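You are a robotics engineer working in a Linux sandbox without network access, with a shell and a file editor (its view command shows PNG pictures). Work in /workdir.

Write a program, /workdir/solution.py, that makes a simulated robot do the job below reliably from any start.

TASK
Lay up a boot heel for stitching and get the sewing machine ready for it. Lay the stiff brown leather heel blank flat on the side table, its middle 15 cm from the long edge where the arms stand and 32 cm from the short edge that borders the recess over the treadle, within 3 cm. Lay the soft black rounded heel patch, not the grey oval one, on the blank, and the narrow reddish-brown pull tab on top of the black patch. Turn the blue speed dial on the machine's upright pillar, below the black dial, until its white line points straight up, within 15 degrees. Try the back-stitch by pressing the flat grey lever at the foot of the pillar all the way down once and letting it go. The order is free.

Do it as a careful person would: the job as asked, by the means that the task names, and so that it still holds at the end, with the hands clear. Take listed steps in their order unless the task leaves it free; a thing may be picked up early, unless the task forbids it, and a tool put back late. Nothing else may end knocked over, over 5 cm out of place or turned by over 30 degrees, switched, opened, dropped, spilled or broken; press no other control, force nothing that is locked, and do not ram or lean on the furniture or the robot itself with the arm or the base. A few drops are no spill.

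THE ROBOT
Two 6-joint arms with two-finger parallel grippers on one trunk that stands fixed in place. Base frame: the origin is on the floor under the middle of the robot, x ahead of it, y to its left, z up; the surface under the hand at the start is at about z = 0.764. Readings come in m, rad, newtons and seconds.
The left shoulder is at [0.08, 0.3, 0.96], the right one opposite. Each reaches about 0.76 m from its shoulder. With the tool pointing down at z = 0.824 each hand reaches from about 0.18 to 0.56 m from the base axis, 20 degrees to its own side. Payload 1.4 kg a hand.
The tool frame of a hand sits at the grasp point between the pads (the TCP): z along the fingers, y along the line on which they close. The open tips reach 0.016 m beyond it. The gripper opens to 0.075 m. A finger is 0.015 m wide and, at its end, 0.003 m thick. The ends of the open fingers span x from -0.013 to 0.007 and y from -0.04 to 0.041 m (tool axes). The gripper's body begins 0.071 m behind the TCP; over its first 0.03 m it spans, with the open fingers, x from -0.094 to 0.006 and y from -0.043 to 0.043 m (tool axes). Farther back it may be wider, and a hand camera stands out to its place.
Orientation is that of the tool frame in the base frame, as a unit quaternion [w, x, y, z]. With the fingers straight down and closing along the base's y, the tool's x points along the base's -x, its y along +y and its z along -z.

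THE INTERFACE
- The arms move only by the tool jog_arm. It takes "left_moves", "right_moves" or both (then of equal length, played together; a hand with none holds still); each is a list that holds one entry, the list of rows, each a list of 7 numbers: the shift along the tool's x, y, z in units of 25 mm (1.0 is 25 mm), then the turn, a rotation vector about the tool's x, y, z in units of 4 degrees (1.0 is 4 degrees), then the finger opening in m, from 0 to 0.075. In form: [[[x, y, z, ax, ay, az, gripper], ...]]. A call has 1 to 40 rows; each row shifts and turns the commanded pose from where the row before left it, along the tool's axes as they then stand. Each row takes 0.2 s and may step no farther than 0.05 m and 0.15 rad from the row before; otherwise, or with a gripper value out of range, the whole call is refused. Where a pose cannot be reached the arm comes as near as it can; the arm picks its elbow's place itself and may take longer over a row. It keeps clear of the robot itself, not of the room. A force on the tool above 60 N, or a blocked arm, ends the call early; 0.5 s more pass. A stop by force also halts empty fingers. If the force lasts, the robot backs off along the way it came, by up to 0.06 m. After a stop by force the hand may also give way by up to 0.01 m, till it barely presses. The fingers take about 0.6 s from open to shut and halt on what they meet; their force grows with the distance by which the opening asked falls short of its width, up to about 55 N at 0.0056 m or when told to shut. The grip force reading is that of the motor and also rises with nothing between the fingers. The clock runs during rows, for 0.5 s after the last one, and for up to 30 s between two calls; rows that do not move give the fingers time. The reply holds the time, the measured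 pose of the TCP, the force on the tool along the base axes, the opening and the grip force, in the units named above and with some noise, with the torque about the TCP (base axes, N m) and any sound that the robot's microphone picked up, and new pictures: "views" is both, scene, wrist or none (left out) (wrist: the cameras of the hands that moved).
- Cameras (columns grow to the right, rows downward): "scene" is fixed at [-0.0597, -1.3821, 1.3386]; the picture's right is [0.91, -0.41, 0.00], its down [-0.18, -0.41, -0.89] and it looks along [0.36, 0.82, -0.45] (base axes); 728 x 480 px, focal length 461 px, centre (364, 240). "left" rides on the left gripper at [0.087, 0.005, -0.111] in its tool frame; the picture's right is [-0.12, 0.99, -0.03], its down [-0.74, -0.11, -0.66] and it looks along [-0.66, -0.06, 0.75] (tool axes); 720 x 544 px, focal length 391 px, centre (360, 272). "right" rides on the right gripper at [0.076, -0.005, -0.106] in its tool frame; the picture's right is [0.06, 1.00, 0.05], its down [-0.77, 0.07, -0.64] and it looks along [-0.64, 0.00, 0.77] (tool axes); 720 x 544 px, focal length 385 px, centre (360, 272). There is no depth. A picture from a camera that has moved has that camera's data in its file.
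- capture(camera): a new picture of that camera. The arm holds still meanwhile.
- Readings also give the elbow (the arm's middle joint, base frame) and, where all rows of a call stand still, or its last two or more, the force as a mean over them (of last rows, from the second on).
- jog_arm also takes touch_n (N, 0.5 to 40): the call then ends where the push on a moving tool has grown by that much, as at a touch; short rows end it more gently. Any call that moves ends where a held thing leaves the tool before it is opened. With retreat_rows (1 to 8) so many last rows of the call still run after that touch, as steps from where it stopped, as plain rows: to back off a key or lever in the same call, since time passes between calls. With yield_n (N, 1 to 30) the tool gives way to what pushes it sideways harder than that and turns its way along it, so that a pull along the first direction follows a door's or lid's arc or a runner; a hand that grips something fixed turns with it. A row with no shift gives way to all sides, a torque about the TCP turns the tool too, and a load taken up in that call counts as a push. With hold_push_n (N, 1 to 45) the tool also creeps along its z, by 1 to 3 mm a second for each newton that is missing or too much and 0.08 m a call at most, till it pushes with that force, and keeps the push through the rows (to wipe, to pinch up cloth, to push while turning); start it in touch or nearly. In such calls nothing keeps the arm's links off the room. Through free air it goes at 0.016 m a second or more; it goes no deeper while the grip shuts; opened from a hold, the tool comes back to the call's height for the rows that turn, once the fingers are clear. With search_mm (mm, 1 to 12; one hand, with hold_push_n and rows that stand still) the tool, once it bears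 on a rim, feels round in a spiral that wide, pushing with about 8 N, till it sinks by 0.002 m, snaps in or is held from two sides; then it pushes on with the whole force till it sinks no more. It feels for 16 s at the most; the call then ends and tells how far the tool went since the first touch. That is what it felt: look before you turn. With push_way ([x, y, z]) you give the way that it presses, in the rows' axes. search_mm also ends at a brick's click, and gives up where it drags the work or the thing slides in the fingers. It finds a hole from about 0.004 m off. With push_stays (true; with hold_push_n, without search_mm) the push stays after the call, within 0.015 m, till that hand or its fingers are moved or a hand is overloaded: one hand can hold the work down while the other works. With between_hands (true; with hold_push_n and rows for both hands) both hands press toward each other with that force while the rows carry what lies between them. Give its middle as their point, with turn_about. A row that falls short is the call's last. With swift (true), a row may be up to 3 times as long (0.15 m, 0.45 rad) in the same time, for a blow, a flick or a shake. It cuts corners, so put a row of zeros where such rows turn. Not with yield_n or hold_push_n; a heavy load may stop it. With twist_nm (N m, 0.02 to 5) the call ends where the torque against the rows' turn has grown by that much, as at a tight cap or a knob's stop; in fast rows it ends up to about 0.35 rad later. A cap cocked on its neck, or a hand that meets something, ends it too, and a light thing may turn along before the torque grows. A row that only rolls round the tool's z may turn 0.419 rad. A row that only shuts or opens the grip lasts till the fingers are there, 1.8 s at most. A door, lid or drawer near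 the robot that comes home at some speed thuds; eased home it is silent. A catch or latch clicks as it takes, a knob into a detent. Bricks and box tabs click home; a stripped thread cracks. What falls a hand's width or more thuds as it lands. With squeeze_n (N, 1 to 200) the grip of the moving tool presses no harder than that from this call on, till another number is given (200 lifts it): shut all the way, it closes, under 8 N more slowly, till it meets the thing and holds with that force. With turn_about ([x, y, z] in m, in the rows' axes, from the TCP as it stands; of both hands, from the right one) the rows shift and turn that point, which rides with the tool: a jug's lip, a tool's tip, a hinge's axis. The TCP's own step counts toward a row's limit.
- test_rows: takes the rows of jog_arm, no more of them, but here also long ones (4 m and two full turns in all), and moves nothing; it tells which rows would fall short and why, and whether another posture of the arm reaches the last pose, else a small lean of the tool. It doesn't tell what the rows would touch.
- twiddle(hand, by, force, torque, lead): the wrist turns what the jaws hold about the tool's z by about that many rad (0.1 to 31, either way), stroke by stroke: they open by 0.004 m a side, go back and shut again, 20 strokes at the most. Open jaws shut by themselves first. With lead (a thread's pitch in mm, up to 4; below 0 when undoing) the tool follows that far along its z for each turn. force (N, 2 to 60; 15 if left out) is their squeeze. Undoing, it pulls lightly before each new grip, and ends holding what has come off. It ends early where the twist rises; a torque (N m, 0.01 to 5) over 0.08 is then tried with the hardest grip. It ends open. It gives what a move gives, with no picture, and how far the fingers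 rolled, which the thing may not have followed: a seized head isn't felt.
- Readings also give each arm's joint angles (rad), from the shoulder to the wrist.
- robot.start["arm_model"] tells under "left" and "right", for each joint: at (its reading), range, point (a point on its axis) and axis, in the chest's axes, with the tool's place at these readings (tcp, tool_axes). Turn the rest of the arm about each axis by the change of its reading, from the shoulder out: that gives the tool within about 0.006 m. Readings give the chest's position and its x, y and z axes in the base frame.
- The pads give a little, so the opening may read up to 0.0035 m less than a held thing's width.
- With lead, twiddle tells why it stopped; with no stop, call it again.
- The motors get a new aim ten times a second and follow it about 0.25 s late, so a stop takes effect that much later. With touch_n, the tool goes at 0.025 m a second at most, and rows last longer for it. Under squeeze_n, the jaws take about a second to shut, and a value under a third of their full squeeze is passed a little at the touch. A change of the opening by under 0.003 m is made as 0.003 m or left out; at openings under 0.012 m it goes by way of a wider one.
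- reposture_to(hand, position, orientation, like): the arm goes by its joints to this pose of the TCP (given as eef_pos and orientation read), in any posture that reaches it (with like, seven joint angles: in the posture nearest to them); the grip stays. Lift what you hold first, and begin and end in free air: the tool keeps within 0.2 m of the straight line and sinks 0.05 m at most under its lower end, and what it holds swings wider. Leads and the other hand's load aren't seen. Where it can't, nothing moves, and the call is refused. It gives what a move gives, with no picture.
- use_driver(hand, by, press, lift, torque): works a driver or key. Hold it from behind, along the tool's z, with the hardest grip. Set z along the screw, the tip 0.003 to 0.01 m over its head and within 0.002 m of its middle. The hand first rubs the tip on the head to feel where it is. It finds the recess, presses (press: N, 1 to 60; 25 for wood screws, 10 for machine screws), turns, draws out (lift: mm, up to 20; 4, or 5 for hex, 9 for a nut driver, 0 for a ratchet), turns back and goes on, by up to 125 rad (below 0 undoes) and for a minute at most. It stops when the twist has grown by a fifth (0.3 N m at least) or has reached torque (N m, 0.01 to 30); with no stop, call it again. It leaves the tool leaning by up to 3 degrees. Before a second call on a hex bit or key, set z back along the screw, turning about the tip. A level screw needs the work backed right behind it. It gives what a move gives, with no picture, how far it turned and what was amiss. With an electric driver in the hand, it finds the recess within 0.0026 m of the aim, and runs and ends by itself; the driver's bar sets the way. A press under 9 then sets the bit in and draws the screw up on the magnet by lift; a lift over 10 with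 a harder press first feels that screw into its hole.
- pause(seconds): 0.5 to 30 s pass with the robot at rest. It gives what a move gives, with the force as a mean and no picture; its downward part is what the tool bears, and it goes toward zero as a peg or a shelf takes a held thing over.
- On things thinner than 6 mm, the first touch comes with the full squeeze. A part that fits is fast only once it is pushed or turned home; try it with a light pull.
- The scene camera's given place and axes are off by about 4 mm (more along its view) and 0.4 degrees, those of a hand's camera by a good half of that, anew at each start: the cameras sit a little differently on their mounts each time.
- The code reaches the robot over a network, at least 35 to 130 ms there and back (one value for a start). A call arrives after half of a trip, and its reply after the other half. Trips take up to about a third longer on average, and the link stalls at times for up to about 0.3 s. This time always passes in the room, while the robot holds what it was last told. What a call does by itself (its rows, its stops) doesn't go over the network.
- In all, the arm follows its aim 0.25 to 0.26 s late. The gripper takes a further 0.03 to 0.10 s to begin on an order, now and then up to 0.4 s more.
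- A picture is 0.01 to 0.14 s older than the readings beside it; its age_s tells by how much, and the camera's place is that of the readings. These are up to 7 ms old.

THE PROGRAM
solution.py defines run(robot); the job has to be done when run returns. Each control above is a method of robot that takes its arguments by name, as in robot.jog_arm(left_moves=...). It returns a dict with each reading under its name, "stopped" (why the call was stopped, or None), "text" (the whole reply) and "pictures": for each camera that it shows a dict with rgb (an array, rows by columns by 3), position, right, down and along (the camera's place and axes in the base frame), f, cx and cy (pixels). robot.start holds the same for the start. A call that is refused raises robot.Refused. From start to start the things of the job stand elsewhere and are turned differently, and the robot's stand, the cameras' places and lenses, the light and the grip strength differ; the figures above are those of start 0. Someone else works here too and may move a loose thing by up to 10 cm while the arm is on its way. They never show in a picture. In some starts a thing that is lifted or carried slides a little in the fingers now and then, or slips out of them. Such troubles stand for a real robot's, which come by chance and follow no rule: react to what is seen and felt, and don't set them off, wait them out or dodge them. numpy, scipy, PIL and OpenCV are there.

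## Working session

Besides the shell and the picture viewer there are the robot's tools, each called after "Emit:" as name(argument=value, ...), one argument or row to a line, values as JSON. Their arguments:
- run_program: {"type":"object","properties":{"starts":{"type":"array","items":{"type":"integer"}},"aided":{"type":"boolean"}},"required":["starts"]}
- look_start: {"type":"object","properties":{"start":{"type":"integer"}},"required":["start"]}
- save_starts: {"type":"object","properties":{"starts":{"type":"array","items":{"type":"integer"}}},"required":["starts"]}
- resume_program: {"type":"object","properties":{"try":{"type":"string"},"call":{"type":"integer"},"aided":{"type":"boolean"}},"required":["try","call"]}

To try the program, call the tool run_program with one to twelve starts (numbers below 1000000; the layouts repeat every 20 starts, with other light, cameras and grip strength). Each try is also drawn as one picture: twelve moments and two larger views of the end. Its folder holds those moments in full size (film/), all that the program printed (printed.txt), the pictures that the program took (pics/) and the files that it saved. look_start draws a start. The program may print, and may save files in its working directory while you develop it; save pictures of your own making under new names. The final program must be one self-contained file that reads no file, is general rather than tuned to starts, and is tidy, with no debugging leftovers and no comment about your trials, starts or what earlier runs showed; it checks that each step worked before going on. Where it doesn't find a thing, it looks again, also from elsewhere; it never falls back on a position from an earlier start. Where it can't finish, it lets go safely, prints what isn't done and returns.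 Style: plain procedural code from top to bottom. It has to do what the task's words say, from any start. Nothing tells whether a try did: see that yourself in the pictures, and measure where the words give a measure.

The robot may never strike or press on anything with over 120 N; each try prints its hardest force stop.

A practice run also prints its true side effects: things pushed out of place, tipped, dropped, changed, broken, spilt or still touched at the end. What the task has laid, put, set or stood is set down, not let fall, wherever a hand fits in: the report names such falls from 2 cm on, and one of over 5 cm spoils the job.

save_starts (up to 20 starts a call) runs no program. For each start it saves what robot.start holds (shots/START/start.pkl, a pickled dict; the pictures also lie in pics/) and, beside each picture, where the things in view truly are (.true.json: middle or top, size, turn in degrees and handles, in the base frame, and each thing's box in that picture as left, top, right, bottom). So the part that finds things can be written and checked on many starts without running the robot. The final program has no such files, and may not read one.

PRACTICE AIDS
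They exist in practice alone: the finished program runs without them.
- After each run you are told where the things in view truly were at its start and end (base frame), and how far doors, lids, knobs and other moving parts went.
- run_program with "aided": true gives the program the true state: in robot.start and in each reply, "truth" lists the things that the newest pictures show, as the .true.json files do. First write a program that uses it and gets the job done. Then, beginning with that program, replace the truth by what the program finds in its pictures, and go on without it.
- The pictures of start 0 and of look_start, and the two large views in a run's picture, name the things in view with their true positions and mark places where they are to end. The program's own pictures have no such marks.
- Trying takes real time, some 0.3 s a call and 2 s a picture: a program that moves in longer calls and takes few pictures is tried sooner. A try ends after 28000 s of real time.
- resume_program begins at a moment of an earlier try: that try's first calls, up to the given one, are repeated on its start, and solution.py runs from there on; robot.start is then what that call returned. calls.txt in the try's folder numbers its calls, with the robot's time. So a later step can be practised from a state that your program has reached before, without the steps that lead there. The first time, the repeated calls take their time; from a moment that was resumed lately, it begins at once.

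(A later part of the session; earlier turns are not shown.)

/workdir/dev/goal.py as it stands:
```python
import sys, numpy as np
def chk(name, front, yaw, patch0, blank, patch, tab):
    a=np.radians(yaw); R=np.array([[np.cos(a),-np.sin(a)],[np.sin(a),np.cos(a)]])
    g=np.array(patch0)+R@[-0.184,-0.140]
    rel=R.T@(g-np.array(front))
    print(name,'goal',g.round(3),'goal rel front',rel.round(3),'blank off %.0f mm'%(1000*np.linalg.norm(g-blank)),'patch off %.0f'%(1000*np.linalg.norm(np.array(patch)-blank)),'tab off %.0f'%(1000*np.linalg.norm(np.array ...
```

Emit:
run_program(
  starts=[702,704,708,713,715,717],
  aided=false,
)

```text
start 702: the program ran to its end; ended at 229 s after 124 calls; force stops 0; side effects: none; picture: runs/037_start702/film.png
truly, at the start (base frame, m): speed dial middle [0.609, 0.238, 0.944], turned to 55.0 degrees (shut -60.0, open 60.0); reverse lever middle [0.569, 0.291, 0.845], turned to -0.0 degrees (shut 0.0, open 14.0); flat heel counter blank middle [0.366, -0.071, 0.77], turned 6.0 degrees; front of the side table top [0.379, -0.505, 0.768], turned -84.0 degrees; black heel patch middle [0.526, 0.053, 0.769], its own corners [[0.48, 0.078, 0.769], [0.486, 0.019, 0.769], [0.571, 0.036, 0.769], [0.567, 0.079, 0.769]], 100% lying open; brown pull tab middle [0.558, -0.155, 0.769], its own corners [[0.494, -0.148, 0.769], [0.497, -0.175, 0.769], [0.622, -0.161, 0.769], [0.619, -0.135, 0.769]], 100% lying open; grey toe patch middle [0.342, -0.389, 0.769], its own corners [[0.293, -0.364, 0.769], [0.306, -0.43, 0.769], [0.388, -0.403, 0.769], [0.379, -0.359, 0.769]], 100% lying open; stitch length dial middle [0.605, 0.268, 1.028], turned to 0.0 degrees (shut -60.0, open 60.0); power switch middle [0.593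, 0.223, 1.131], turned to 12.0 degrees (shut -12.0, open 12.0); boot buckle middle [0.715, -0.32, 0.831], turned -48.0 degrees; grey bobbin middle [0.63, 0.076, 0.777], turned -70.0 degrees; red bobbin dish middle [0.65, 0.083, 0.775], turned -70.0 degrees; knee lifter middle [0.546, 0.35, 0.568], turned to -0.0 degrees (shut 0.0, open 14.0); empty bobbin middle [0.669, 0.09, 0.777], turned -70.0 degrees; red bobbin middle [0.643, 0.04, 0.777], turned -70.0 degrees; winder spindle middle [0.69, -0.075, 0.83], turned to 0.0 degrees (shut 0.0, open 360.0)
truly, at the end (base frame, m): speed dial middle [0.609, 0.238, 0.944], turned to 1.7 degrees (shut -60.0, open 60.0); reverse lever middle [0.569, 0.291, 0.845], turned to -0.0 degrees (shut 0.0, open 14.0); flat heel counter blank middle [0.364, -0.106, 0.77], turned 5.0 degrees; front of the side table top [0.379, -0.505, 0.768], turned -84.0 degrees; black heel patch middle [0.361, -0.107, 0.774], its own corners [[0.315, -0.082, 0.773], [0.321, -0.141, 0.773], [0.406, -0.124, 0.773], [0.402, -0.081, 0.773]], 100% lying open; brown pull tab middle [0.359, -0.107, 0.775], its own corners [[0.296, -0.1, 0.775], [0.299, -0.127, 0.775], [0.423, -0.115, 0.775], [0.42, -0.088, 0.775]], 100% lying open; grey toe patch middle [0.342, -0.389, 0.769], its own corners [[0.293, -0.364, 0.769], [0.306, -0.43, 0.769], [0.388, -0.403, 0.769], [0.379, -0.359, 0.769]], 100% lying open; stitch length dial middle [0.605, 0.268, 1.028], turned to 0.0 degrees (shut -60.0, open 60.0); hook cover middle [0.615, 0.593, 0.934], turned to -0.0 degrees (shut 0.0, open 120.0); power switch middle [0.593, 0.223, 1.131], turned to 12.0 degrees (shut -12.0, open 12.0); boot buckle middle [0.496, 0.762, 0.82], turned -50.0 degrees; boot upper at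 the machine middle [0.566, 0.733, 0.786], its own corners [[0.33, 0.762, 0.714], [0.353, 0.512, 0.728], [0.822, 0.698, 0.773], [0.678, 0.89, 0.769]], 93% lying open; black buckle strap middle [0.639, -0.629, 0.769], its own corners [[0.557, -0.623, 0.769], [0.56, -0.651, 0.769], [0.72, -0.633, 0.769], [0.717, -0.607, 0.769]], 100% lying open; boot buckle middle [0.715, -0.32, 0.831], turned -48.0 degrees
truly, parts that move: speed dial turns from -60 (shut) to 60 (open) degrees: 55 at the start, 1.7 to 55 on the way, 1.7 at the end; reverse lever turns from 0 (shut) to 14 (open) degrees: -0 at the start, -0 to 14 on the way, -0 at the end; stitch length dial turns from -60 (shut) to 60 (open) degrees: 0 at the start, 0 to 0 on the way, 0 at the end; power switch turns from -12 (shut) to 12 (open) degrees: 12 at the start, 12 to 12 on the way, 12 at the end; knee lifter turns from 0 (shut) to 14 (open) degrees: -0 at the start, -0 to -0 on the way, -0 at the end; winder spindle turns from 0 (shut) to 360 (open) degrees: 0 at the start, 0 to 0 on the way, 0 at the end; green winder key slides from 0 (shut) to 2 (open) mm: -0 at the start, -0 to -0 on the way, -0 at the end; presser bar slides from 0 (shut) to 12 (open) mm: -0 at the start, -0 to -0 on the way, -0 at the end
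All done.

start 704: the program ran to its end; ended at 278 s after 141 calls; force stops 0; side effects: none; picture: runs/037_start704/film.png
truly, at the start (base frame, m): speed dial middle [0.584, 0.178, 0.938], turned to 55.0 degrees (shut -60.0, open 60.0); reverse lever middle [0.549, 0.234, 0.84], turned to -0.0 degrees (shut 0.0, open 14.0); flat heel counter blank middle [0.441, 0.075, 0.765], turned 0.0 degrees; front of the side table top [0.281, -0.539, 0.763], turned -90.0 degrees; black heel patch middle [0.483, 0.002, 0.764], its own corners [[0.439, 0.031, 0.764], [0.44, -0.028, 0.764], [0.526, -0.02, 0.764], [0.526, 0.024, 0.764]], 100% lying open; brown pull tab middle [0.494, -0.208, 0.764], its own corners [[0.432, -0.195, 0.764], [0.432, -0.222, 0.764], [0.557, -0.221, 0.764], [0.557, -0.194, 0.764]], 100% lying open; grey toe patch middle [0.256, -0.42, 0.764], its own corners [[0.21, -0.391, 0.764], [0.216, -0.457, 0.764], [0.3, -0.438, 0.764], [0.296, -0.393, 0.764]], 100% lying open; stitch length dial middle [0.583, 0.208, 1.023], turned to 0.0 degrees (shut -60.0, open 60.0); boot buckle middle [0.634, -0.388, 0.825], turned -53.0 degrees; winder spindle middle [0.634, -0.142, 0.824], turned to 0.0 degrees (shut 0.0, open 360.0); spare boot upper middle [0.698, -0.423, 0.791], its own corners [[0.443, -0.377, 0.768], [0.454, -0.625, 0.764], [0.952, -0.478, 0.764], [0.825, -0.276, 0.764]], 93% lying open; boot buckle middle [0.714, -0.339, 0.829], turned -69.0 degrees; power switch middle [0.567, 0.164, 1.126], turned to 12.0 degrees (shut -12.0, open 12.0); black bobbin middle [0.587, 0.069, 0.772], turned -89.0 degrees; empty bobbin middle [0.629, 0.07, 0.772], turned -89.0 degrees; grey bobbin middle [0.588, 0.031, 0.772], turned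 -89.0 degrees
truly, at the end (base frame, m): speed dial middle [0.584, 0.178, 0.938], turned to -1.6 degrees (shut -60.0, open 60.0); reverse lever middle [0.549, 0.234, 0.84], turned to -0.0 degrees (shut 0.0, open 14.0); flat heel counter blank middle [0.29, -0.134, 0.765], turned 0.0 degrees; front of the side table top [0.281, -0.539, 0.763], turned -90.0 degrees; black heel patch middle [0.288, -0.134, 0.768], its own corners [[0.245, -0.104, 0.768], [0.245, -0.164, 0.768], [0.332, -0.156, 0.768], [0.331, -0.112, 0.768]], 100% lying open; brown pull tab middle [0.289, -0.136, 0.77], its own corners [[0.226, -0.122, 0.77], [0.226, -0.149, 0.77], [0.351, -0.149, 0.769], [0.351, -0.122, 0.77]], 100% lying open; grey toe patch middle [0.256, -0.42, 0.764], its own corners [[0.21, -0.391, 0.764], [0.216, -0.457, 0.764], [0.3, -0.438, 0.764], [0.296, -0.393, 0.764]], 100% lying open; boot buckle middle [0.634, -0.388, 0.825], turned -53.0 degrees; stitch length dial middle [0.583, 0.208, 1.023], turned to 0.0 degrees (shut -60.0, open 60.0); spare boot upper middle [0.698, -0.423, 0.791], its own corners [[0.443, -0.377, 0.768], [0.454, -0.625, 0.764], [0.952, -0.478, 0.764], [0.825, -0.276, 0.764]], 93% lying open; black buckle strap middle [0.527, -0.688, 0.764], its own corners [[0.447, -0.674, 0.764], [0.447, -0.703, 0.764], [0.608, -0.7, 0.764], [0.608, -0.674, 0.764]], 100% lying open; boot upper at the machine middle [0.59, 0.674, 0.781], its own corners [[0.358, 0.726, 0.709], [0.356, 0.475, 0.722], [0.842, 0.614, 0.768], [0.717, 0.819, 0.764]], 93% lying open; power switch middle [0.567, 0.164, 1.126], turned to 12.0 degrees (shut -12.0, open 12.0); boot buckle middle [0.714, -0.339, 0.829], turned -69.0 degrees; winder spindle middle [0.634, -0.142, 0.824],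 turned to 0.0 degrees (shut 0.0, open 360.0); tan test scrap middle [0.498, -0.778, 0.764], its own corners [[0.456, -0.737, 0.764], [0.449, -0.81, 0.764], [0.541, -0.814, 0.764], [0.547, -0.751, 0.764]], 100% lying open
truly, parts that move: speed dial turns from -60 (shut) to 60 (open) degrees: 55 at the start, -1.6 to 55 on the way, -1.6 at the end; reverse lever turns from 0 (shut) to 14 (open) degrees: -0 at the start, -0 to 14 on the way, -0 at the end; stitch length dial turns from -60 (shut) to 60 (open) degrees: 0 at the start, 0 to 0 on the way, 0 at the end; winder spindle turns from 0 (shut) to 360 (open) degrees: 0 at the start, 0 to 0 on the way, 0 at the end; power switch turns from -12 (shut) to 12 (open) degrees: 12 at the start, 12 to 12 on the way, 12 at the end; green winder key slides from 0 (shut) to 2 (open) mm: -0 at the start, -0 to -0 on the way, -0 at the end; handwheel turns from 0 (shut) to 360 (open) degrees: 0 at the start, 0 to 0 on the way, 0 at the end; thread tension nut turns from -90 (shut) to 90 (open) degrees: 0 at the start, 0 to 0 on the way, 0 at the end
All done.

start 708: the program ran to its end; ended at 281 s after 147 calls; force stops 0; side effects: none; picture: runs/037_start708/film.png
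truly, at the start (base frame, m): speed dial middle [0.628, 0.073, 0.929], turned to 55.0 degrees (shut -60.0, open 60.0); reverse lever middle [0.599, 0.132, 0.831], turned to -0.0 degrees (shut 0.0, open 14.0); flat heel counter blank middle [0.309, 0.034, 0.756], turned -5.0 degrees; front of the side table top [0.261, -0.613, 0.754], turned -95.0 degrees; black heel patch middle [0.512, -0.093, 0.755], its own corners [[0.471, -0.059, 0.755], [0.466, -0.119, 0.755], [0.553, -0.118, 0.755], [0.557, -0.075, 0.755]], 100% lying open; brown pull tab middle [0.504, -0.303, 0.755], its own corners [[0.443, -0.284, 0.755], [0.44, -0.311, 0.755], [0.565, -0.322, 0.755], [0.567, -0.295, 0.755]], 100% lying open; winder spindle middle [0.649, -0.25, 0.816], turned to 0.0 degrees (shut 0.0, open 360.0); green winder key middle [0.642, -0.189, 0.813], slid to -0.0 (shut 0.0, open 0.002); grey toe patch middle [0.247, -0.492, 0.755], its own corners [[0.204, -0.458, 0.755], [0.204, -0.525, 0.755], [0.289, -0.514, 0.755], [0.289, -0.469, 0.755]], 100% lying open; boot buckle middle [0.627, -0.495, 0.816], turned -59.0 degrees; stitch length dial middle [0.63, 0.103, 1.014], turned to 0.0 degrees (shut -60.0, open 60.0); black bobbin middle [0.621, -0.054, 0.763], turned -76.0 degrees; boot buckle middle [0.71, -0.453, 0.82], turned -75.0 degrees; red bobbin dish middle [0.651, -0.085, 0.761], turned -76.0 degrees; spare boot upper middle [0.687, -0.536, 0.782], its own corners [[0.438, -0.466, 0.759], [0.426, -0.715, 0.755], [0.935, -0.614, 0.755], [0.827, -0.401, 0.755]], 93% lying open; empty bobbin middle [0.672, -0.08, 0.763], turned -76.0 degrees
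truly, at the end (base frame, m): speed dial middle [0.628, 0.073, 0.929], turned to -0.0 degrees (shut -60.0, open 60.0); reverse lever middle [0.599, 0.132, 0.831], turned to -0.0 degrees (shut 0.0, open 14.0); flat heel counter blank middle [0.326, -0.217, 0.756], turned -13.0 degrees; front of the side table top [0.261, -0.613, 0.754], turned -95.0 degrees; black heel patch middle [0.325, -0.219, 0.761], its own corners [[0.289, -0.18, 0.759], [0.276, -0.238, 0.759], [0.362, -0.249, 0.762], [0.372, -0.207, 0.761]], 100% lying open; brown pull tab middle [0.327, -0.22, 0.765], its own corners [[0.27, -0.192, 0.76], [0.264, -0.218, 0.761], [0.385, -0.249, 0.77], [0.391, -0.223, 0.767]], 100% lying open; grey toe patch middle [0.247, -0.492, 0.755], its own corners [[0.204, -0.458, 0.755], [0.204, -0.525, 0.755], [0.289, -0.514, 0.755], [0.289, -0.469, 0.755]], 100% lying open; boot buckle middle [0.627, -0.495, 0.816], turned -59.0 degrees; boot buckle middle [0.617, 0.609, 0.805], turned -61.0 degrees; hook cover middle [0.702, 0.42, 0.919], turned to -0.0 degrees (shut 0.0, open 120.0); spare boot upper middle [0.687, -0.536, 0.782], its own corners [[0.438, -0.466, 0.759], [0.426, -0.715, 0.755], [0.935, -0.614, 0.755], [0.827, -0.401, 0.755]], 93% lying open; boot buckle middle [0.71, -0.453, 0.82], turned -75.0 degrees; boot upper at the machine middle [0.68, 0.567, 0.772], its own corners [[0.454, 0.64, 0.7], [0.429, 0.39, 0.713], [0.925, 0.484, 0.759], [0.82, 0.7, 0.755]], 93% lying open; stitch length dial middle [0.63, 0.103, 1.014], turned to 0.0 degrees (shut -60.0, open 60.0); black buckle strap middle [0.493, -0.784, 0.755], its own corners [[0.414, -0.763, 0.755], [0.411, -0.791, 0.755], [0.572, -0.803, 0.755], [0.574, -0.778, 0.755]], 100% lying open
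truly, parts that move: speed dial turns from -60 (shut) to 60 (open) degrees: 55 at the start, -0 to 55 on the way, -0 at the end; reverse lever turns from 0 (shut) to 14 (open) degrees: -0 at the start, -0 to 14 on the way, -0 at the end; winder spindle turns from 0 (shut) to 360 (open) degrees: 0 at the start, 0 to 0 on the way, 0 at the end; green winder key slides from 0 (shut) to 2 (open) mm: -0 at the start, -0 to -0 on the way, -0 at the end; stitch length dial turns from -60 (shut) to 60 (open) degrees: 0 at the start, 0 to 0 on the way, 0 at the end; handwheel turns from 0 (shut) to 360 (open) degrees: 0 at the start, 0 to 0 on the way, 0 at the end; hook cover turns from 0 (shut) to 120 (open) degrees: -0 at the start, -0 to -0 on the way, -0 at the end; roller foot turns from 0 (shut) to 360 (open) degrees: -0 at the start, -0 to -0 on the way, -0 at the end
Trying again: the right arm stopped: stopped in row 1 (right hand): the held thing left the tool; the commanded pose is now the measured one.
All done.

start 713: the program ran to its end; ended at 242 s after 123 calls; force stops 0; side effects: none; picture: runs/037_start713/film.png
truly, at the start (base frame, m): speed dial middle [0.62, 0.045, 0.931], turned to 55.0 degrees (shut -60.0, open 60.0); reverse lever middle [0.591, 0.105, 0.833], turned to -0.0 degrees (shut 0.0, open 14.0); flat heel counter blank middle [0.225, -0.084, 0.758], turned -6.0 degrees; front of the side table top [0.243, -0.636, 0.756], turned -96.0 degrees; black heel patch middle [0.501, -0.119, 0.757], its own corners [[0.46, -0.085, 0.757], [0.455, -0.144, 0.757], [0.541, -0.145, 0.757], [0.546, -0.102, 0.757]], 100% lying open; brown pull tab middle [0.49, -0.329, 0.757], its own corners [[0.429, -0.309, 0.757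], [0.426, -0.336, 0.757], [0.55, -0.349, 0.757], [0.553, -0.322, 0.757]], 100% lying open; winder spindle middle [0.635, -0.278, 0.817], turned to 0.0 degrees (shut 0.0, open 360.0); green winder key middle [0.629, -0.217, 0.815], slid to -0.0 (shut 0.0, open 0.002); grey toe patch middle [0.23, -0.514, 0.757], its own corners [[0.188, -0.48, 0.757], [0.187, -0.547, 0.757], [0.272, -0.537, 0.757], [0.273, -0.492, 0.757]], 100% lying open; red bobbin middle [0.652, -0.163, 0.765], turned -95.0 degrees; boot buckle middle [0.61, -0.523, 0.818], turned -60.0 degrees; grey bobbin middle [0.655, -0.125, 0.765], turned -95.0 degrees; stitch length dial middle [0.622, 0.075, 1.016], turned to 0.0 degrees (shut -60.0, open 60.0); white bobbin middle [0.694, -0.166, 0.765], turned -95.0 degrees; red bobbin dish middle [0.676, -0.126, 0.763], turned -95.0 degrees; boot buckle middle [0.694, -0.482, 0.821], turned -75.0 degrees
truly, at the end (base frame, m): speed dial middle [0.62, 0.045, 0.931], turned to 0.6 degrees (shut -60.0, open 60.0); reverse lever middle [0.591, 0.105, 0.833], turned to -0.0 degrees (shut 0.0, open 14.0); flat heel counter blank middle [0.316, -0.241, 0.758], turned -5.0 degrees; front of the side table top [0.243, -0.636, 0.756], turned -96.0 degrees; black heel patch middle [0.315, -0.242, 0.761], its own corners [[0.274, -0.209, 0.761], [0.269, -0.268, 0.761], [0.356, -0.268, 0.761], [0.359, -0.224, 0.761]], 100% lying open; brown pull tab middle [0.312, -0.243, 0.763], its own corners [[0.251, -0.224, 0.762], [0.248, -0.251, 0.762], [0.373, -0.261, 0.762], [0.375, -0.235, 0.762]], 100% lying open; grey toe patch middle [0.23, -0.514, 0.757], its own corners [[0.188, -0.48, 0.757], [0.187, -0.547, 0.757], [0.272, -0.537, 0.757], [0.273, -0.492, 0.757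]], 100% lying open; boot buckle middle [0.61, -0.523, 0.818], turned -60.0 degrees; winder spindle middle [0.635, -0.278, 0.817], turned to 0.0 degrees (shut 0.0, open 360.0); spare boot upper middle [0.669, -0.565, 0.783], its own corners [[0.421, -0.492, 0.761], [0.405, -0.74, 0.757], [0.916, -0.646, 0.757], [0.811, -0.431, 0.756]], 93% lying open; green winder key middle [0.629, -0.217, 0.815], slid to -0.0 (shut 0.0, open 0.002); boot upper at the machine middle [0.678, 0.538, 0.774], its own corners [[0.454, 0.615, 0.701], [0.425, 0.365, 0.715], [0.923, 0.451, 0.76], [0.821, 0.669, 0.756]], 93% lying open; boot buckle middle [0.694, -0.482, 0.821], turned -75.0 degrees
truly, parts that move: speed dial turns from -60 (shut) to 60 (open) degrees: 55 at the start, 0.6 to 55 on the way, 0.6 at the end; reverse lever turns from 0 (shut) to 14 (open) degrees: -0 at the start, -0 to 14 on the way, -0 at the end; winder spindle turns from 0 (shut) to 360 (open) degrees: 0 at the start, 0 to 0 on the way, 0 at the end; green winder key slides from 0 (shut) to 2 (open) mm: -0 at the start, -0 to -0 on the way, -0 at the end; stitch length dial turns from -60 (shut) to 60 (open) degrees: 0 at the start, 0 to 0 on the way, 0 at the end; power switch turns from -12 (shut) to 12 (open) degrees: 12 at the start, 12 to 12 on the way, 12 at the end; handwheel turns from 0 (shut) to 360 (open) degrees: 0 at the start, 0 to 0 on the way, 0 at the end; hook cover turns from 0 (shut) to 120 (open) degrees: -0 at the start, -0 to -0 on the way, -0 at the end
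All done.

start 715: the program ran to its end; ended at 270 s after 141 calls; force stops 0; side effects: none; picture: runs/037_start715/film.png
truly, at the start (base frame, m): speed dial middle [0.587, 0.142, 0.938], turned to 55.0 degrees (shut -60.0, open 60.0); reverse lever middle [0.558, 0.201, 0.84], turned to -0.0 degrees (shut 0.0, open 14.0); flat heel counter blank middle [0.262, 0.038, 0.765], turned -5.0 degrees; front of the side table top [0.218, -0.543, 0.763], turned -95.0 degrees; black heel patch middle [0.47, -0.023, 0.764], its own corners [[0.429, 0.01, 0.764], [0.424, -0.049, 0.764], [0.511, -0.049, 0.764], [0.515, -0.005, 0.764]], 100% lying open; brown pull tab middle [0.461, -0.233, 0.764], its own corners [[0.4, -0.214, 0.764], [0.398, -0.241, 0.764], [0.522, -0.252, 0.764], [0.524, -0.225, 0.764]], 100% lying open; boot buckle middle [0.583, -0.426, 0.825], turned -59.0 degrees; winder spindle middle [0.606, -0.181, 0.824], turned to 0.0 degrees (shut 0.0, open 360.0); grey toe patch middle [0.203, -0.421, 0.764], its own corners [[0.161, -0.388, 0.764], [0.161, -0.454, 0.764], [0.246, -0.444, 0.764], [0.246, -0.399, 0.764]], 100% lying open; stitch length dial middle [0.589, 0.172, 1.023], turned to 0.0 degrees (shut -60.0, open 60.0); boot buckle middle [0.667, -0.384, 0.829], turned -75.0 degrees; spare boot upper middle [0.643, -0.467, 0.791], its own corners [[0.394, -0.397, 0.768], [0.381, -0.645, 0.764], [0.891, -0.546, 0.764], [0.783, -0.332, 0.764]], 93% lying open; hook cover middle [0.662, 0.489, 0.928], turned to -0.0 degrees (shut 0.0, open 120.0); red bobbin middle [0.594, -0.059, 0.772], turned -100.0 degrees; power switch middle [0.569, 0.131, 1.126], turned to 12.0 degrees (shut -12.0, open 12.0); knee lifter middle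 [0.547, 0.264, 0.563], turned to -0.0 degrees (shut 0.0, open 14.0)
truly, at the end (base frame, m): speed dial middle [0.587, 0.142, 0.938], turned to -1.6 degrees (shut -60.0, open 60.0); reverse lever middle [0.558, 0.201, 0.84], turned to -0.0 degrees (shut 0.0, open 14.0); flat heel counter blank middle [0.265, -0.142, 0.765], turned -7.0 degrees; front of the side table top [0.218, -0.543, 0.763], turned -95.0 degrees; brown pull tab middle [0.263, -0.146, 0.77], its own corners [[0.203, -0.124, 0.77], [0.199, -0.151, 0.77], [0.323, -0.168, 0.77], [0.327, -0.141, 0.77]], 100% lying open; grey toe patch middle [0.203, -0.421, 0.764], its own corners [[0.161, -0.388, 0.764], [0.161, -0.454, 0.764], [0.246, -0.444, 0.764], [0.246, -0.399, 0.764]], 100% lying open; boot buckle middle [0.583, -0.426, 0.825], turned -59.0 degrees; spare boot upper middle [0.643, -0.467, 0.791], its own corners [[0.394, -0.397, 0.768], [0.381, -0.645, 0.764], [0.891, -0.546, 0.764], [0.783, -0.332, 0.764]], 93% lying open; hook cover middle [0.662, 0.489, 0.928], turned to -0.0 degrees (shut 0.0, open 120.0); roller foot middle [0.656, 0.542, 0.959], turned to -0.0 degrees (shut 0.0, open 360.0); presser bar middle [0.66, 0.536, 0.989], slid to -0.0 (shut 0.0, open 0.012); boot buckle middle [0.667, -0.384, 0.829], turned -75.0 degrees; black buckle strap middle [0.448, -0.714, 0.764], its own corners [[0.369, -0.693, 0.764], [0.367, -0.721, 0.764], [0.527, -0.734, 0.764], [0.53, -0.708, 0.764]], 100% lying open; stitch length dial middle [0.589, 0.172, 1.023], turned to 0.0 degrees (shut -60.0, open 60.0); winder spindle middle [0.606, -0.181, 0.824], turned to 0.0 degrees (shut 0.0, open 360.0); boot upper at the machine middle [0.64, 0.636, 0.781], its own corners [[0.415, 0.71, 0.709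], [0.389, 0.46, 0.722], [0.886, 0.552, 0.768], [0.781, 0.768, 0.764]], 93% lying open
truly, parts that move: speed dial turns from -60 (shut) to 60 (open) degrees: 55 at the start, -1.6 to 55 on the way, -1.6 at the end; reverse lever turns from 0 (shut) to 14 (open) degrees: -0 at the start, -0 to 14 on the way, -0 at the end; winder spindle turns from 0 (shut) to 360 (open) degrees: 0 at the start, 0 to 0 on the way, 0 at the end; stitch length dial turns from -60 (shut) to 60 (open) degrees: 0 at the start, 0 to 0 on the way, 0 at the end; hook cover turns from 0 (shut) to 120 (open) degrees: -0 at the start, -0 to -0 on the way, -0 at the end; power switch turns from -12 (shut) to 12 (open) degrees: 12 at the start, 12 to 12 on the way, 12 at the end; knee lifter turns from 0 (shut) to 14 (open) degrees: -0 at the start, -0 to -0 on the way, -0 at the end; green winder key slides from 0 (shut) to 2 (open) mm: -0 at the start, -0 to -0 on the way, -0 at the end
All done.

start 717: the program ran to its end; ended at 256 s after 126 calls; force stops 0; side effects: none; picture: runs/037_start717/film.png
truly, at the start (base frame, m): speed dial middle [0.573, 0.231, 0.927], turned to 55.0 degrees (shut -60.0, open 60.0); reverse lever middle [0.535, 0.286, 0.829], turned to -0.0 degrees (shut 0.0, open 14.0); flat heel counter blank middle [0.365, 0.15, 0.754], turned 4.0 degrees; front of the side table top [0.314, -0.502, 0.752], turned -86.0 degrees; black heel patch middle [0.483, 0.05, 0.753], its own corners [[0.438, 0.077, 0.753], [0.442, 0.018, 0.753], [0.528, 0.031, 0.753], [0.525, 0.075, 0.753]], 100% lying open; brown pull tab middle [0.507, -0.159, 0.753], its own corners [[0.444, -0.15, 0.753], [0.445, -0.176, 0.753], [0.57, -0.168, 0.753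], [0.568, -0.141, 0.753]], 100% lying open; grey toe patch middle [0.281, -0.384, 0.753], its own corners [[0.234, -0.358, 0.753], [0.244, -0.424, 0.753], [0.327, -0.4, 0.753], [0.32, -0.356, 0.753]], 100% lying open; stitch length dial middle [0.57, 0.261, 1.012], turned to 0.0 degrees (shut -60.0, open 60.0); boot buckle middle [0.658, -0.33, 0.814], turned -50.0 degrees; spare boot upper middle [0.723, -0.361, 0.78], its own corners [[0.466, -0.33, 0.757], [0.492, -0.578, 0.753], [0.98, -0.401, 0.753], [0.841, -0.207, 0.753]], 93% lying open; black bobbin middle [0.643, 0.113, 0.761], turned -78.0 degrees; winder spindle middle [0.642, -0.085, 0.813], turned to 0.0 degrees (shut 0.0, open 360.0); boot buckle middle [0.734, -0.276, 0.817], turned -66.0 degrees; hook cover middle [0.594, 0.586, 0.917], turned to -0.0 degrees (shut 0.0, open 120.0); empty bobbin middle [0.684, 0.122, 0.761], turned -78.0 degrees; grey bobbin middle [0.651, 0.076, 0.761], turned -78.0 degrees
truly, at the end (base frame, m): speed dial middle [0.573, 0.231, 0.927], turned to -0.1 degrees (shut -60.0, open 60.0); reverse lever middle [0.535, 0.286, 0.829], turned to -0.0 degrees (shut 0.0, open 14.0); flat heel counter blank middle [0.313, -0.099, 0.754], turned 4.0 degrees; front of the side table top [0.314, -0.502, 0.752], turned -86.0 degrees; black heel patch middle [0.315, -0.099, 0.757], its own corners [[0.27, -0.071, 0.757], [0.273, -0.131, 0.757], [0.359, -0.118, 0.757], [0.357, -0.075, 0.757]], 100% lying open; brown pull tab middle [0.312, -0.102, 0.759], its own corners [[0.248, -0.092, 0.759], [0.25, -0.119, 0.759], [0.375, -0.112, 0.759], [0.373, -0.085, 0.759]], 100% lying open; grey toe patch middle [0.281, -0.384, 0.753], its own corners [[0.234, -0.358, 0.753], [0.244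, -0.424, 0.753], [0.327, -0.4, 0.753], [0.32, -0.356, 0.753]], 100% lying open; stitch length dial middle [0.57, 0.261, 1.012], turned to 0.0 degrees (shut -60.0, open 60.0); hook cover middle [0.594, 0.586, 0.917], turned to -0.0 degrees (shut 0.0, open 120.0); boot buckle middle [0.658, -0.33, 0.814], turned -50.0 degrees; black buckle strap middle [0.569, -0.636, 0.753], its own corners [[0.487, -0.627, 0.753], [0.489, -0.655, 0.753], [0.65, -0.643, 0.753], [0.648, -0.618, 0.753]], 100% lying open; boot upper at the machine middle [0.55, 0.727, 0.77], its own corners [[0.315, 0.766, 0.697], [0.328, 0.515, 0.711], [0.805, 0.682, 0.757], [0.668, 0.88, 0.753]], 93% lying open; spare boot upper middle [0.723, -0.361, 0.78], its own corners [[0.466, -0.33, 0.757], [0.492, -0.578, 0.753], [0.98, -0.401, 0.753], [0.841, -0.207, 0.753]], 93% lying open; tan test scrap middle [0.545, -0.728, 0.753], its own corners [[0.5, -0.689, 0.753], [0.497, -0.762, 0.753], [0.59, -0.761, 0.753], [0.592, -0.698, 0.753]], 100% lying open; foot lifter lever middle [0.65, 0.68, 1.062], turned to 0.0 degrees (shut 0.0, open 60.0); handwheel middle [0.636, 0.162, 1.127], turned to 0.0 degrees (shut 0.0, open 360.0)
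truly, parts that move: speed dial turns from -60 (shut) to 60 (open) degrees: 55 at the start, -0.1 to 55 on the way, -0.1 at the end; reverse lever turns from 0 (shut) to 14 (open) degrees: -0 at the start, -0 to 14 on the way, -0 at the end; stitch length dial turns from -60 (shut) to 60 (open) degrees: 0 at the start, 0 to 0 on the way, 0 at the end; winder spindle turns from 0 (shut) to 360 (open) degrees: 0 at the start, 0 to 0 on the way, 0 at the end; hook cover turns from 0 (shut) to 120 (open) degrees: -0 at the start, -0 to -0 on the way, -0 at the end; green winder key slides from 0 (shut) to 2 (open) mm: -0 at the start, -0 to -0 on the way, -0 at the end; foot lifter lever turns from 0 (shut) to 60 (open) degrees: 0 at the start, 0 to 0 on the way, 0 at the end; handwheel turns from 0 (shut) to 360 (open) degrees: 0 at the start, 0 to 0 on the way, 0 at the end
All done.
```

```bash
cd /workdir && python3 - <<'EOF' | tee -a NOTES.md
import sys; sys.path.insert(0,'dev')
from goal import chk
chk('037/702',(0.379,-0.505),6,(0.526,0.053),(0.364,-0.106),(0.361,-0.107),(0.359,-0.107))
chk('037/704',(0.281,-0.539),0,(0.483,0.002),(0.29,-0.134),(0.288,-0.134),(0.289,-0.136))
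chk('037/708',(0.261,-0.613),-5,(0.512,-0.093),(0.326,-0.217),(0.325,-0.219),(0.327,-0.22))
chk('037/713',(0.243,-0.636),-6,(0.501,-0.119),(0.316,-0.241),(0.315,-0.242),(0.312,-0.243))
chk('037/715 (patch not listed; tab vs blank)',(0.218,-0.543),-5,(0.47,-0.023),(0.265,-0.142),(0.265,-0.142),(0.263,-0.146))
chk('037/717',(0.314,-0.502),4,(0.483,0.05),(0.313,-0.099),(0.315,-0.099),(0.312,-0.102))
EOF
python3 - <<'EOF'
import cv2,glob,numpy as np
rows=[]
for s in (708,715):
    fs=sorted(glob.glob(f'/workdir/runs/037_start{s}/pics/*right.png'))[-12:]
    ims=[]
    for f in fs:
        im=cv2.resize(cv2.imread(f),(220,166),interpolation=cv2.INTER_AREA); cv2.putText(im,f"{s}/{f.split('/')[-1][:3]}",(3,14),0,0.45,(0,0,255),1); ims.append(im)
    rows+= [np.hstack(ims[:6]),np.hstack(ims[6:])]
cv2.imwrite('/tmp/m.png',np.vstack(rows))
EOF
for s in 704 708 715; do awk '{printf "%s", ($4=="capture"?"C":($4=="jog_arm"?".":"R"))} END{print ""}' runs/037_start$s/calls.txt | cut -c45-; done
```

```text
037/702 goal [ 0.358 -0.105] goal rel front [0.021 0.4  ] blank off 6 mm patch off 3 tab off 2
037/704 goal [ 0.299 -0.138] goal rel front [0.018 0.401] blank off 10 mm patch off 2 tab off 2
037/708 goal [ 0.316 -0.216] goal rel front [0.021 0.4  ] blank off 10 mm patch off 2 tab off 2
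037/713 goal [ 0.303 -0.239] goal rel front [0.019 0.401] blank off 13 mm patch off 1 tab off 3
037/715 (patch not listed; tab vs blank) goal [ 0.274 -0.146] goal rel front [0.022 0.4  ] blank off 10 mm patch off 0 tab off 4
037/717 goal [ 0.309 -0.102] goal rel front [0.023 0.399] blank off 5 mm patch off 2 tab off 4
.......................C...........C..C.C.C...............C.C.......C.........C.C......C.......C.
..............................C...........C....C.C.C........RR.C.C.C......C.........C.C......C.......C.
...........................C...........C.C.C...............C.C......C.........C.C......C.......C.
```

View /tmp/m.png

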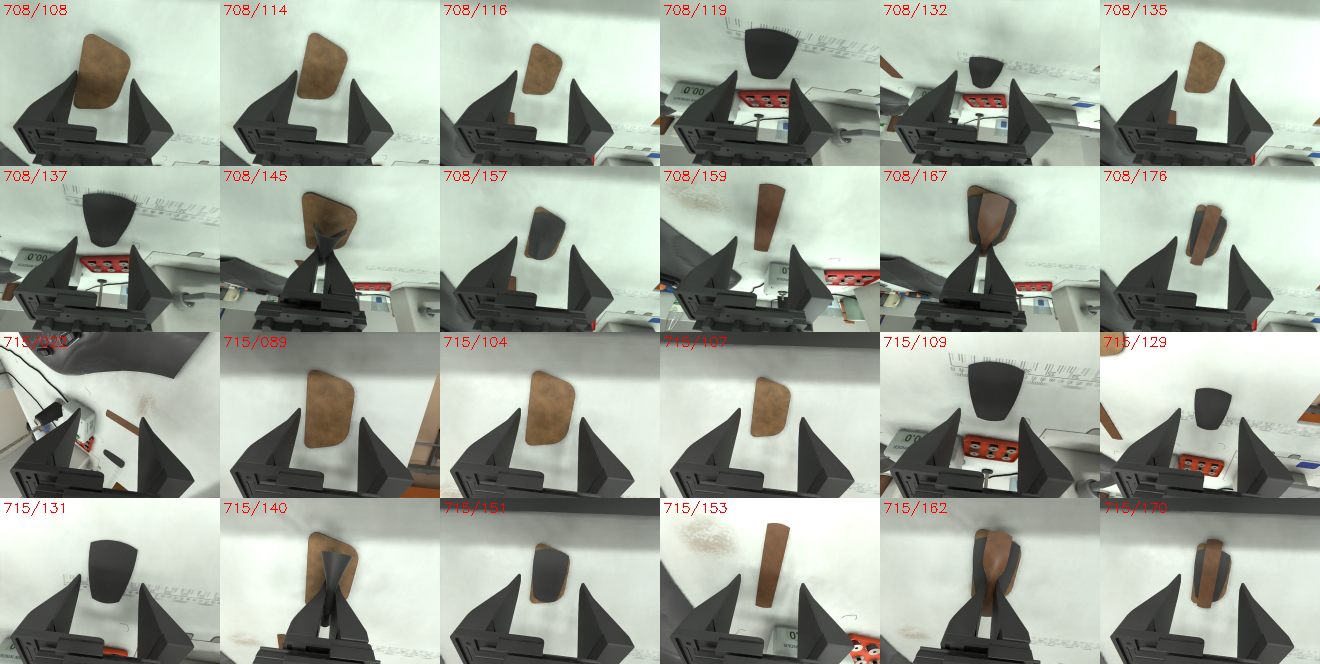

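```bash
cd /workdir && cmp solution.py dev/solution_036.py
```

```text
(no output)
```

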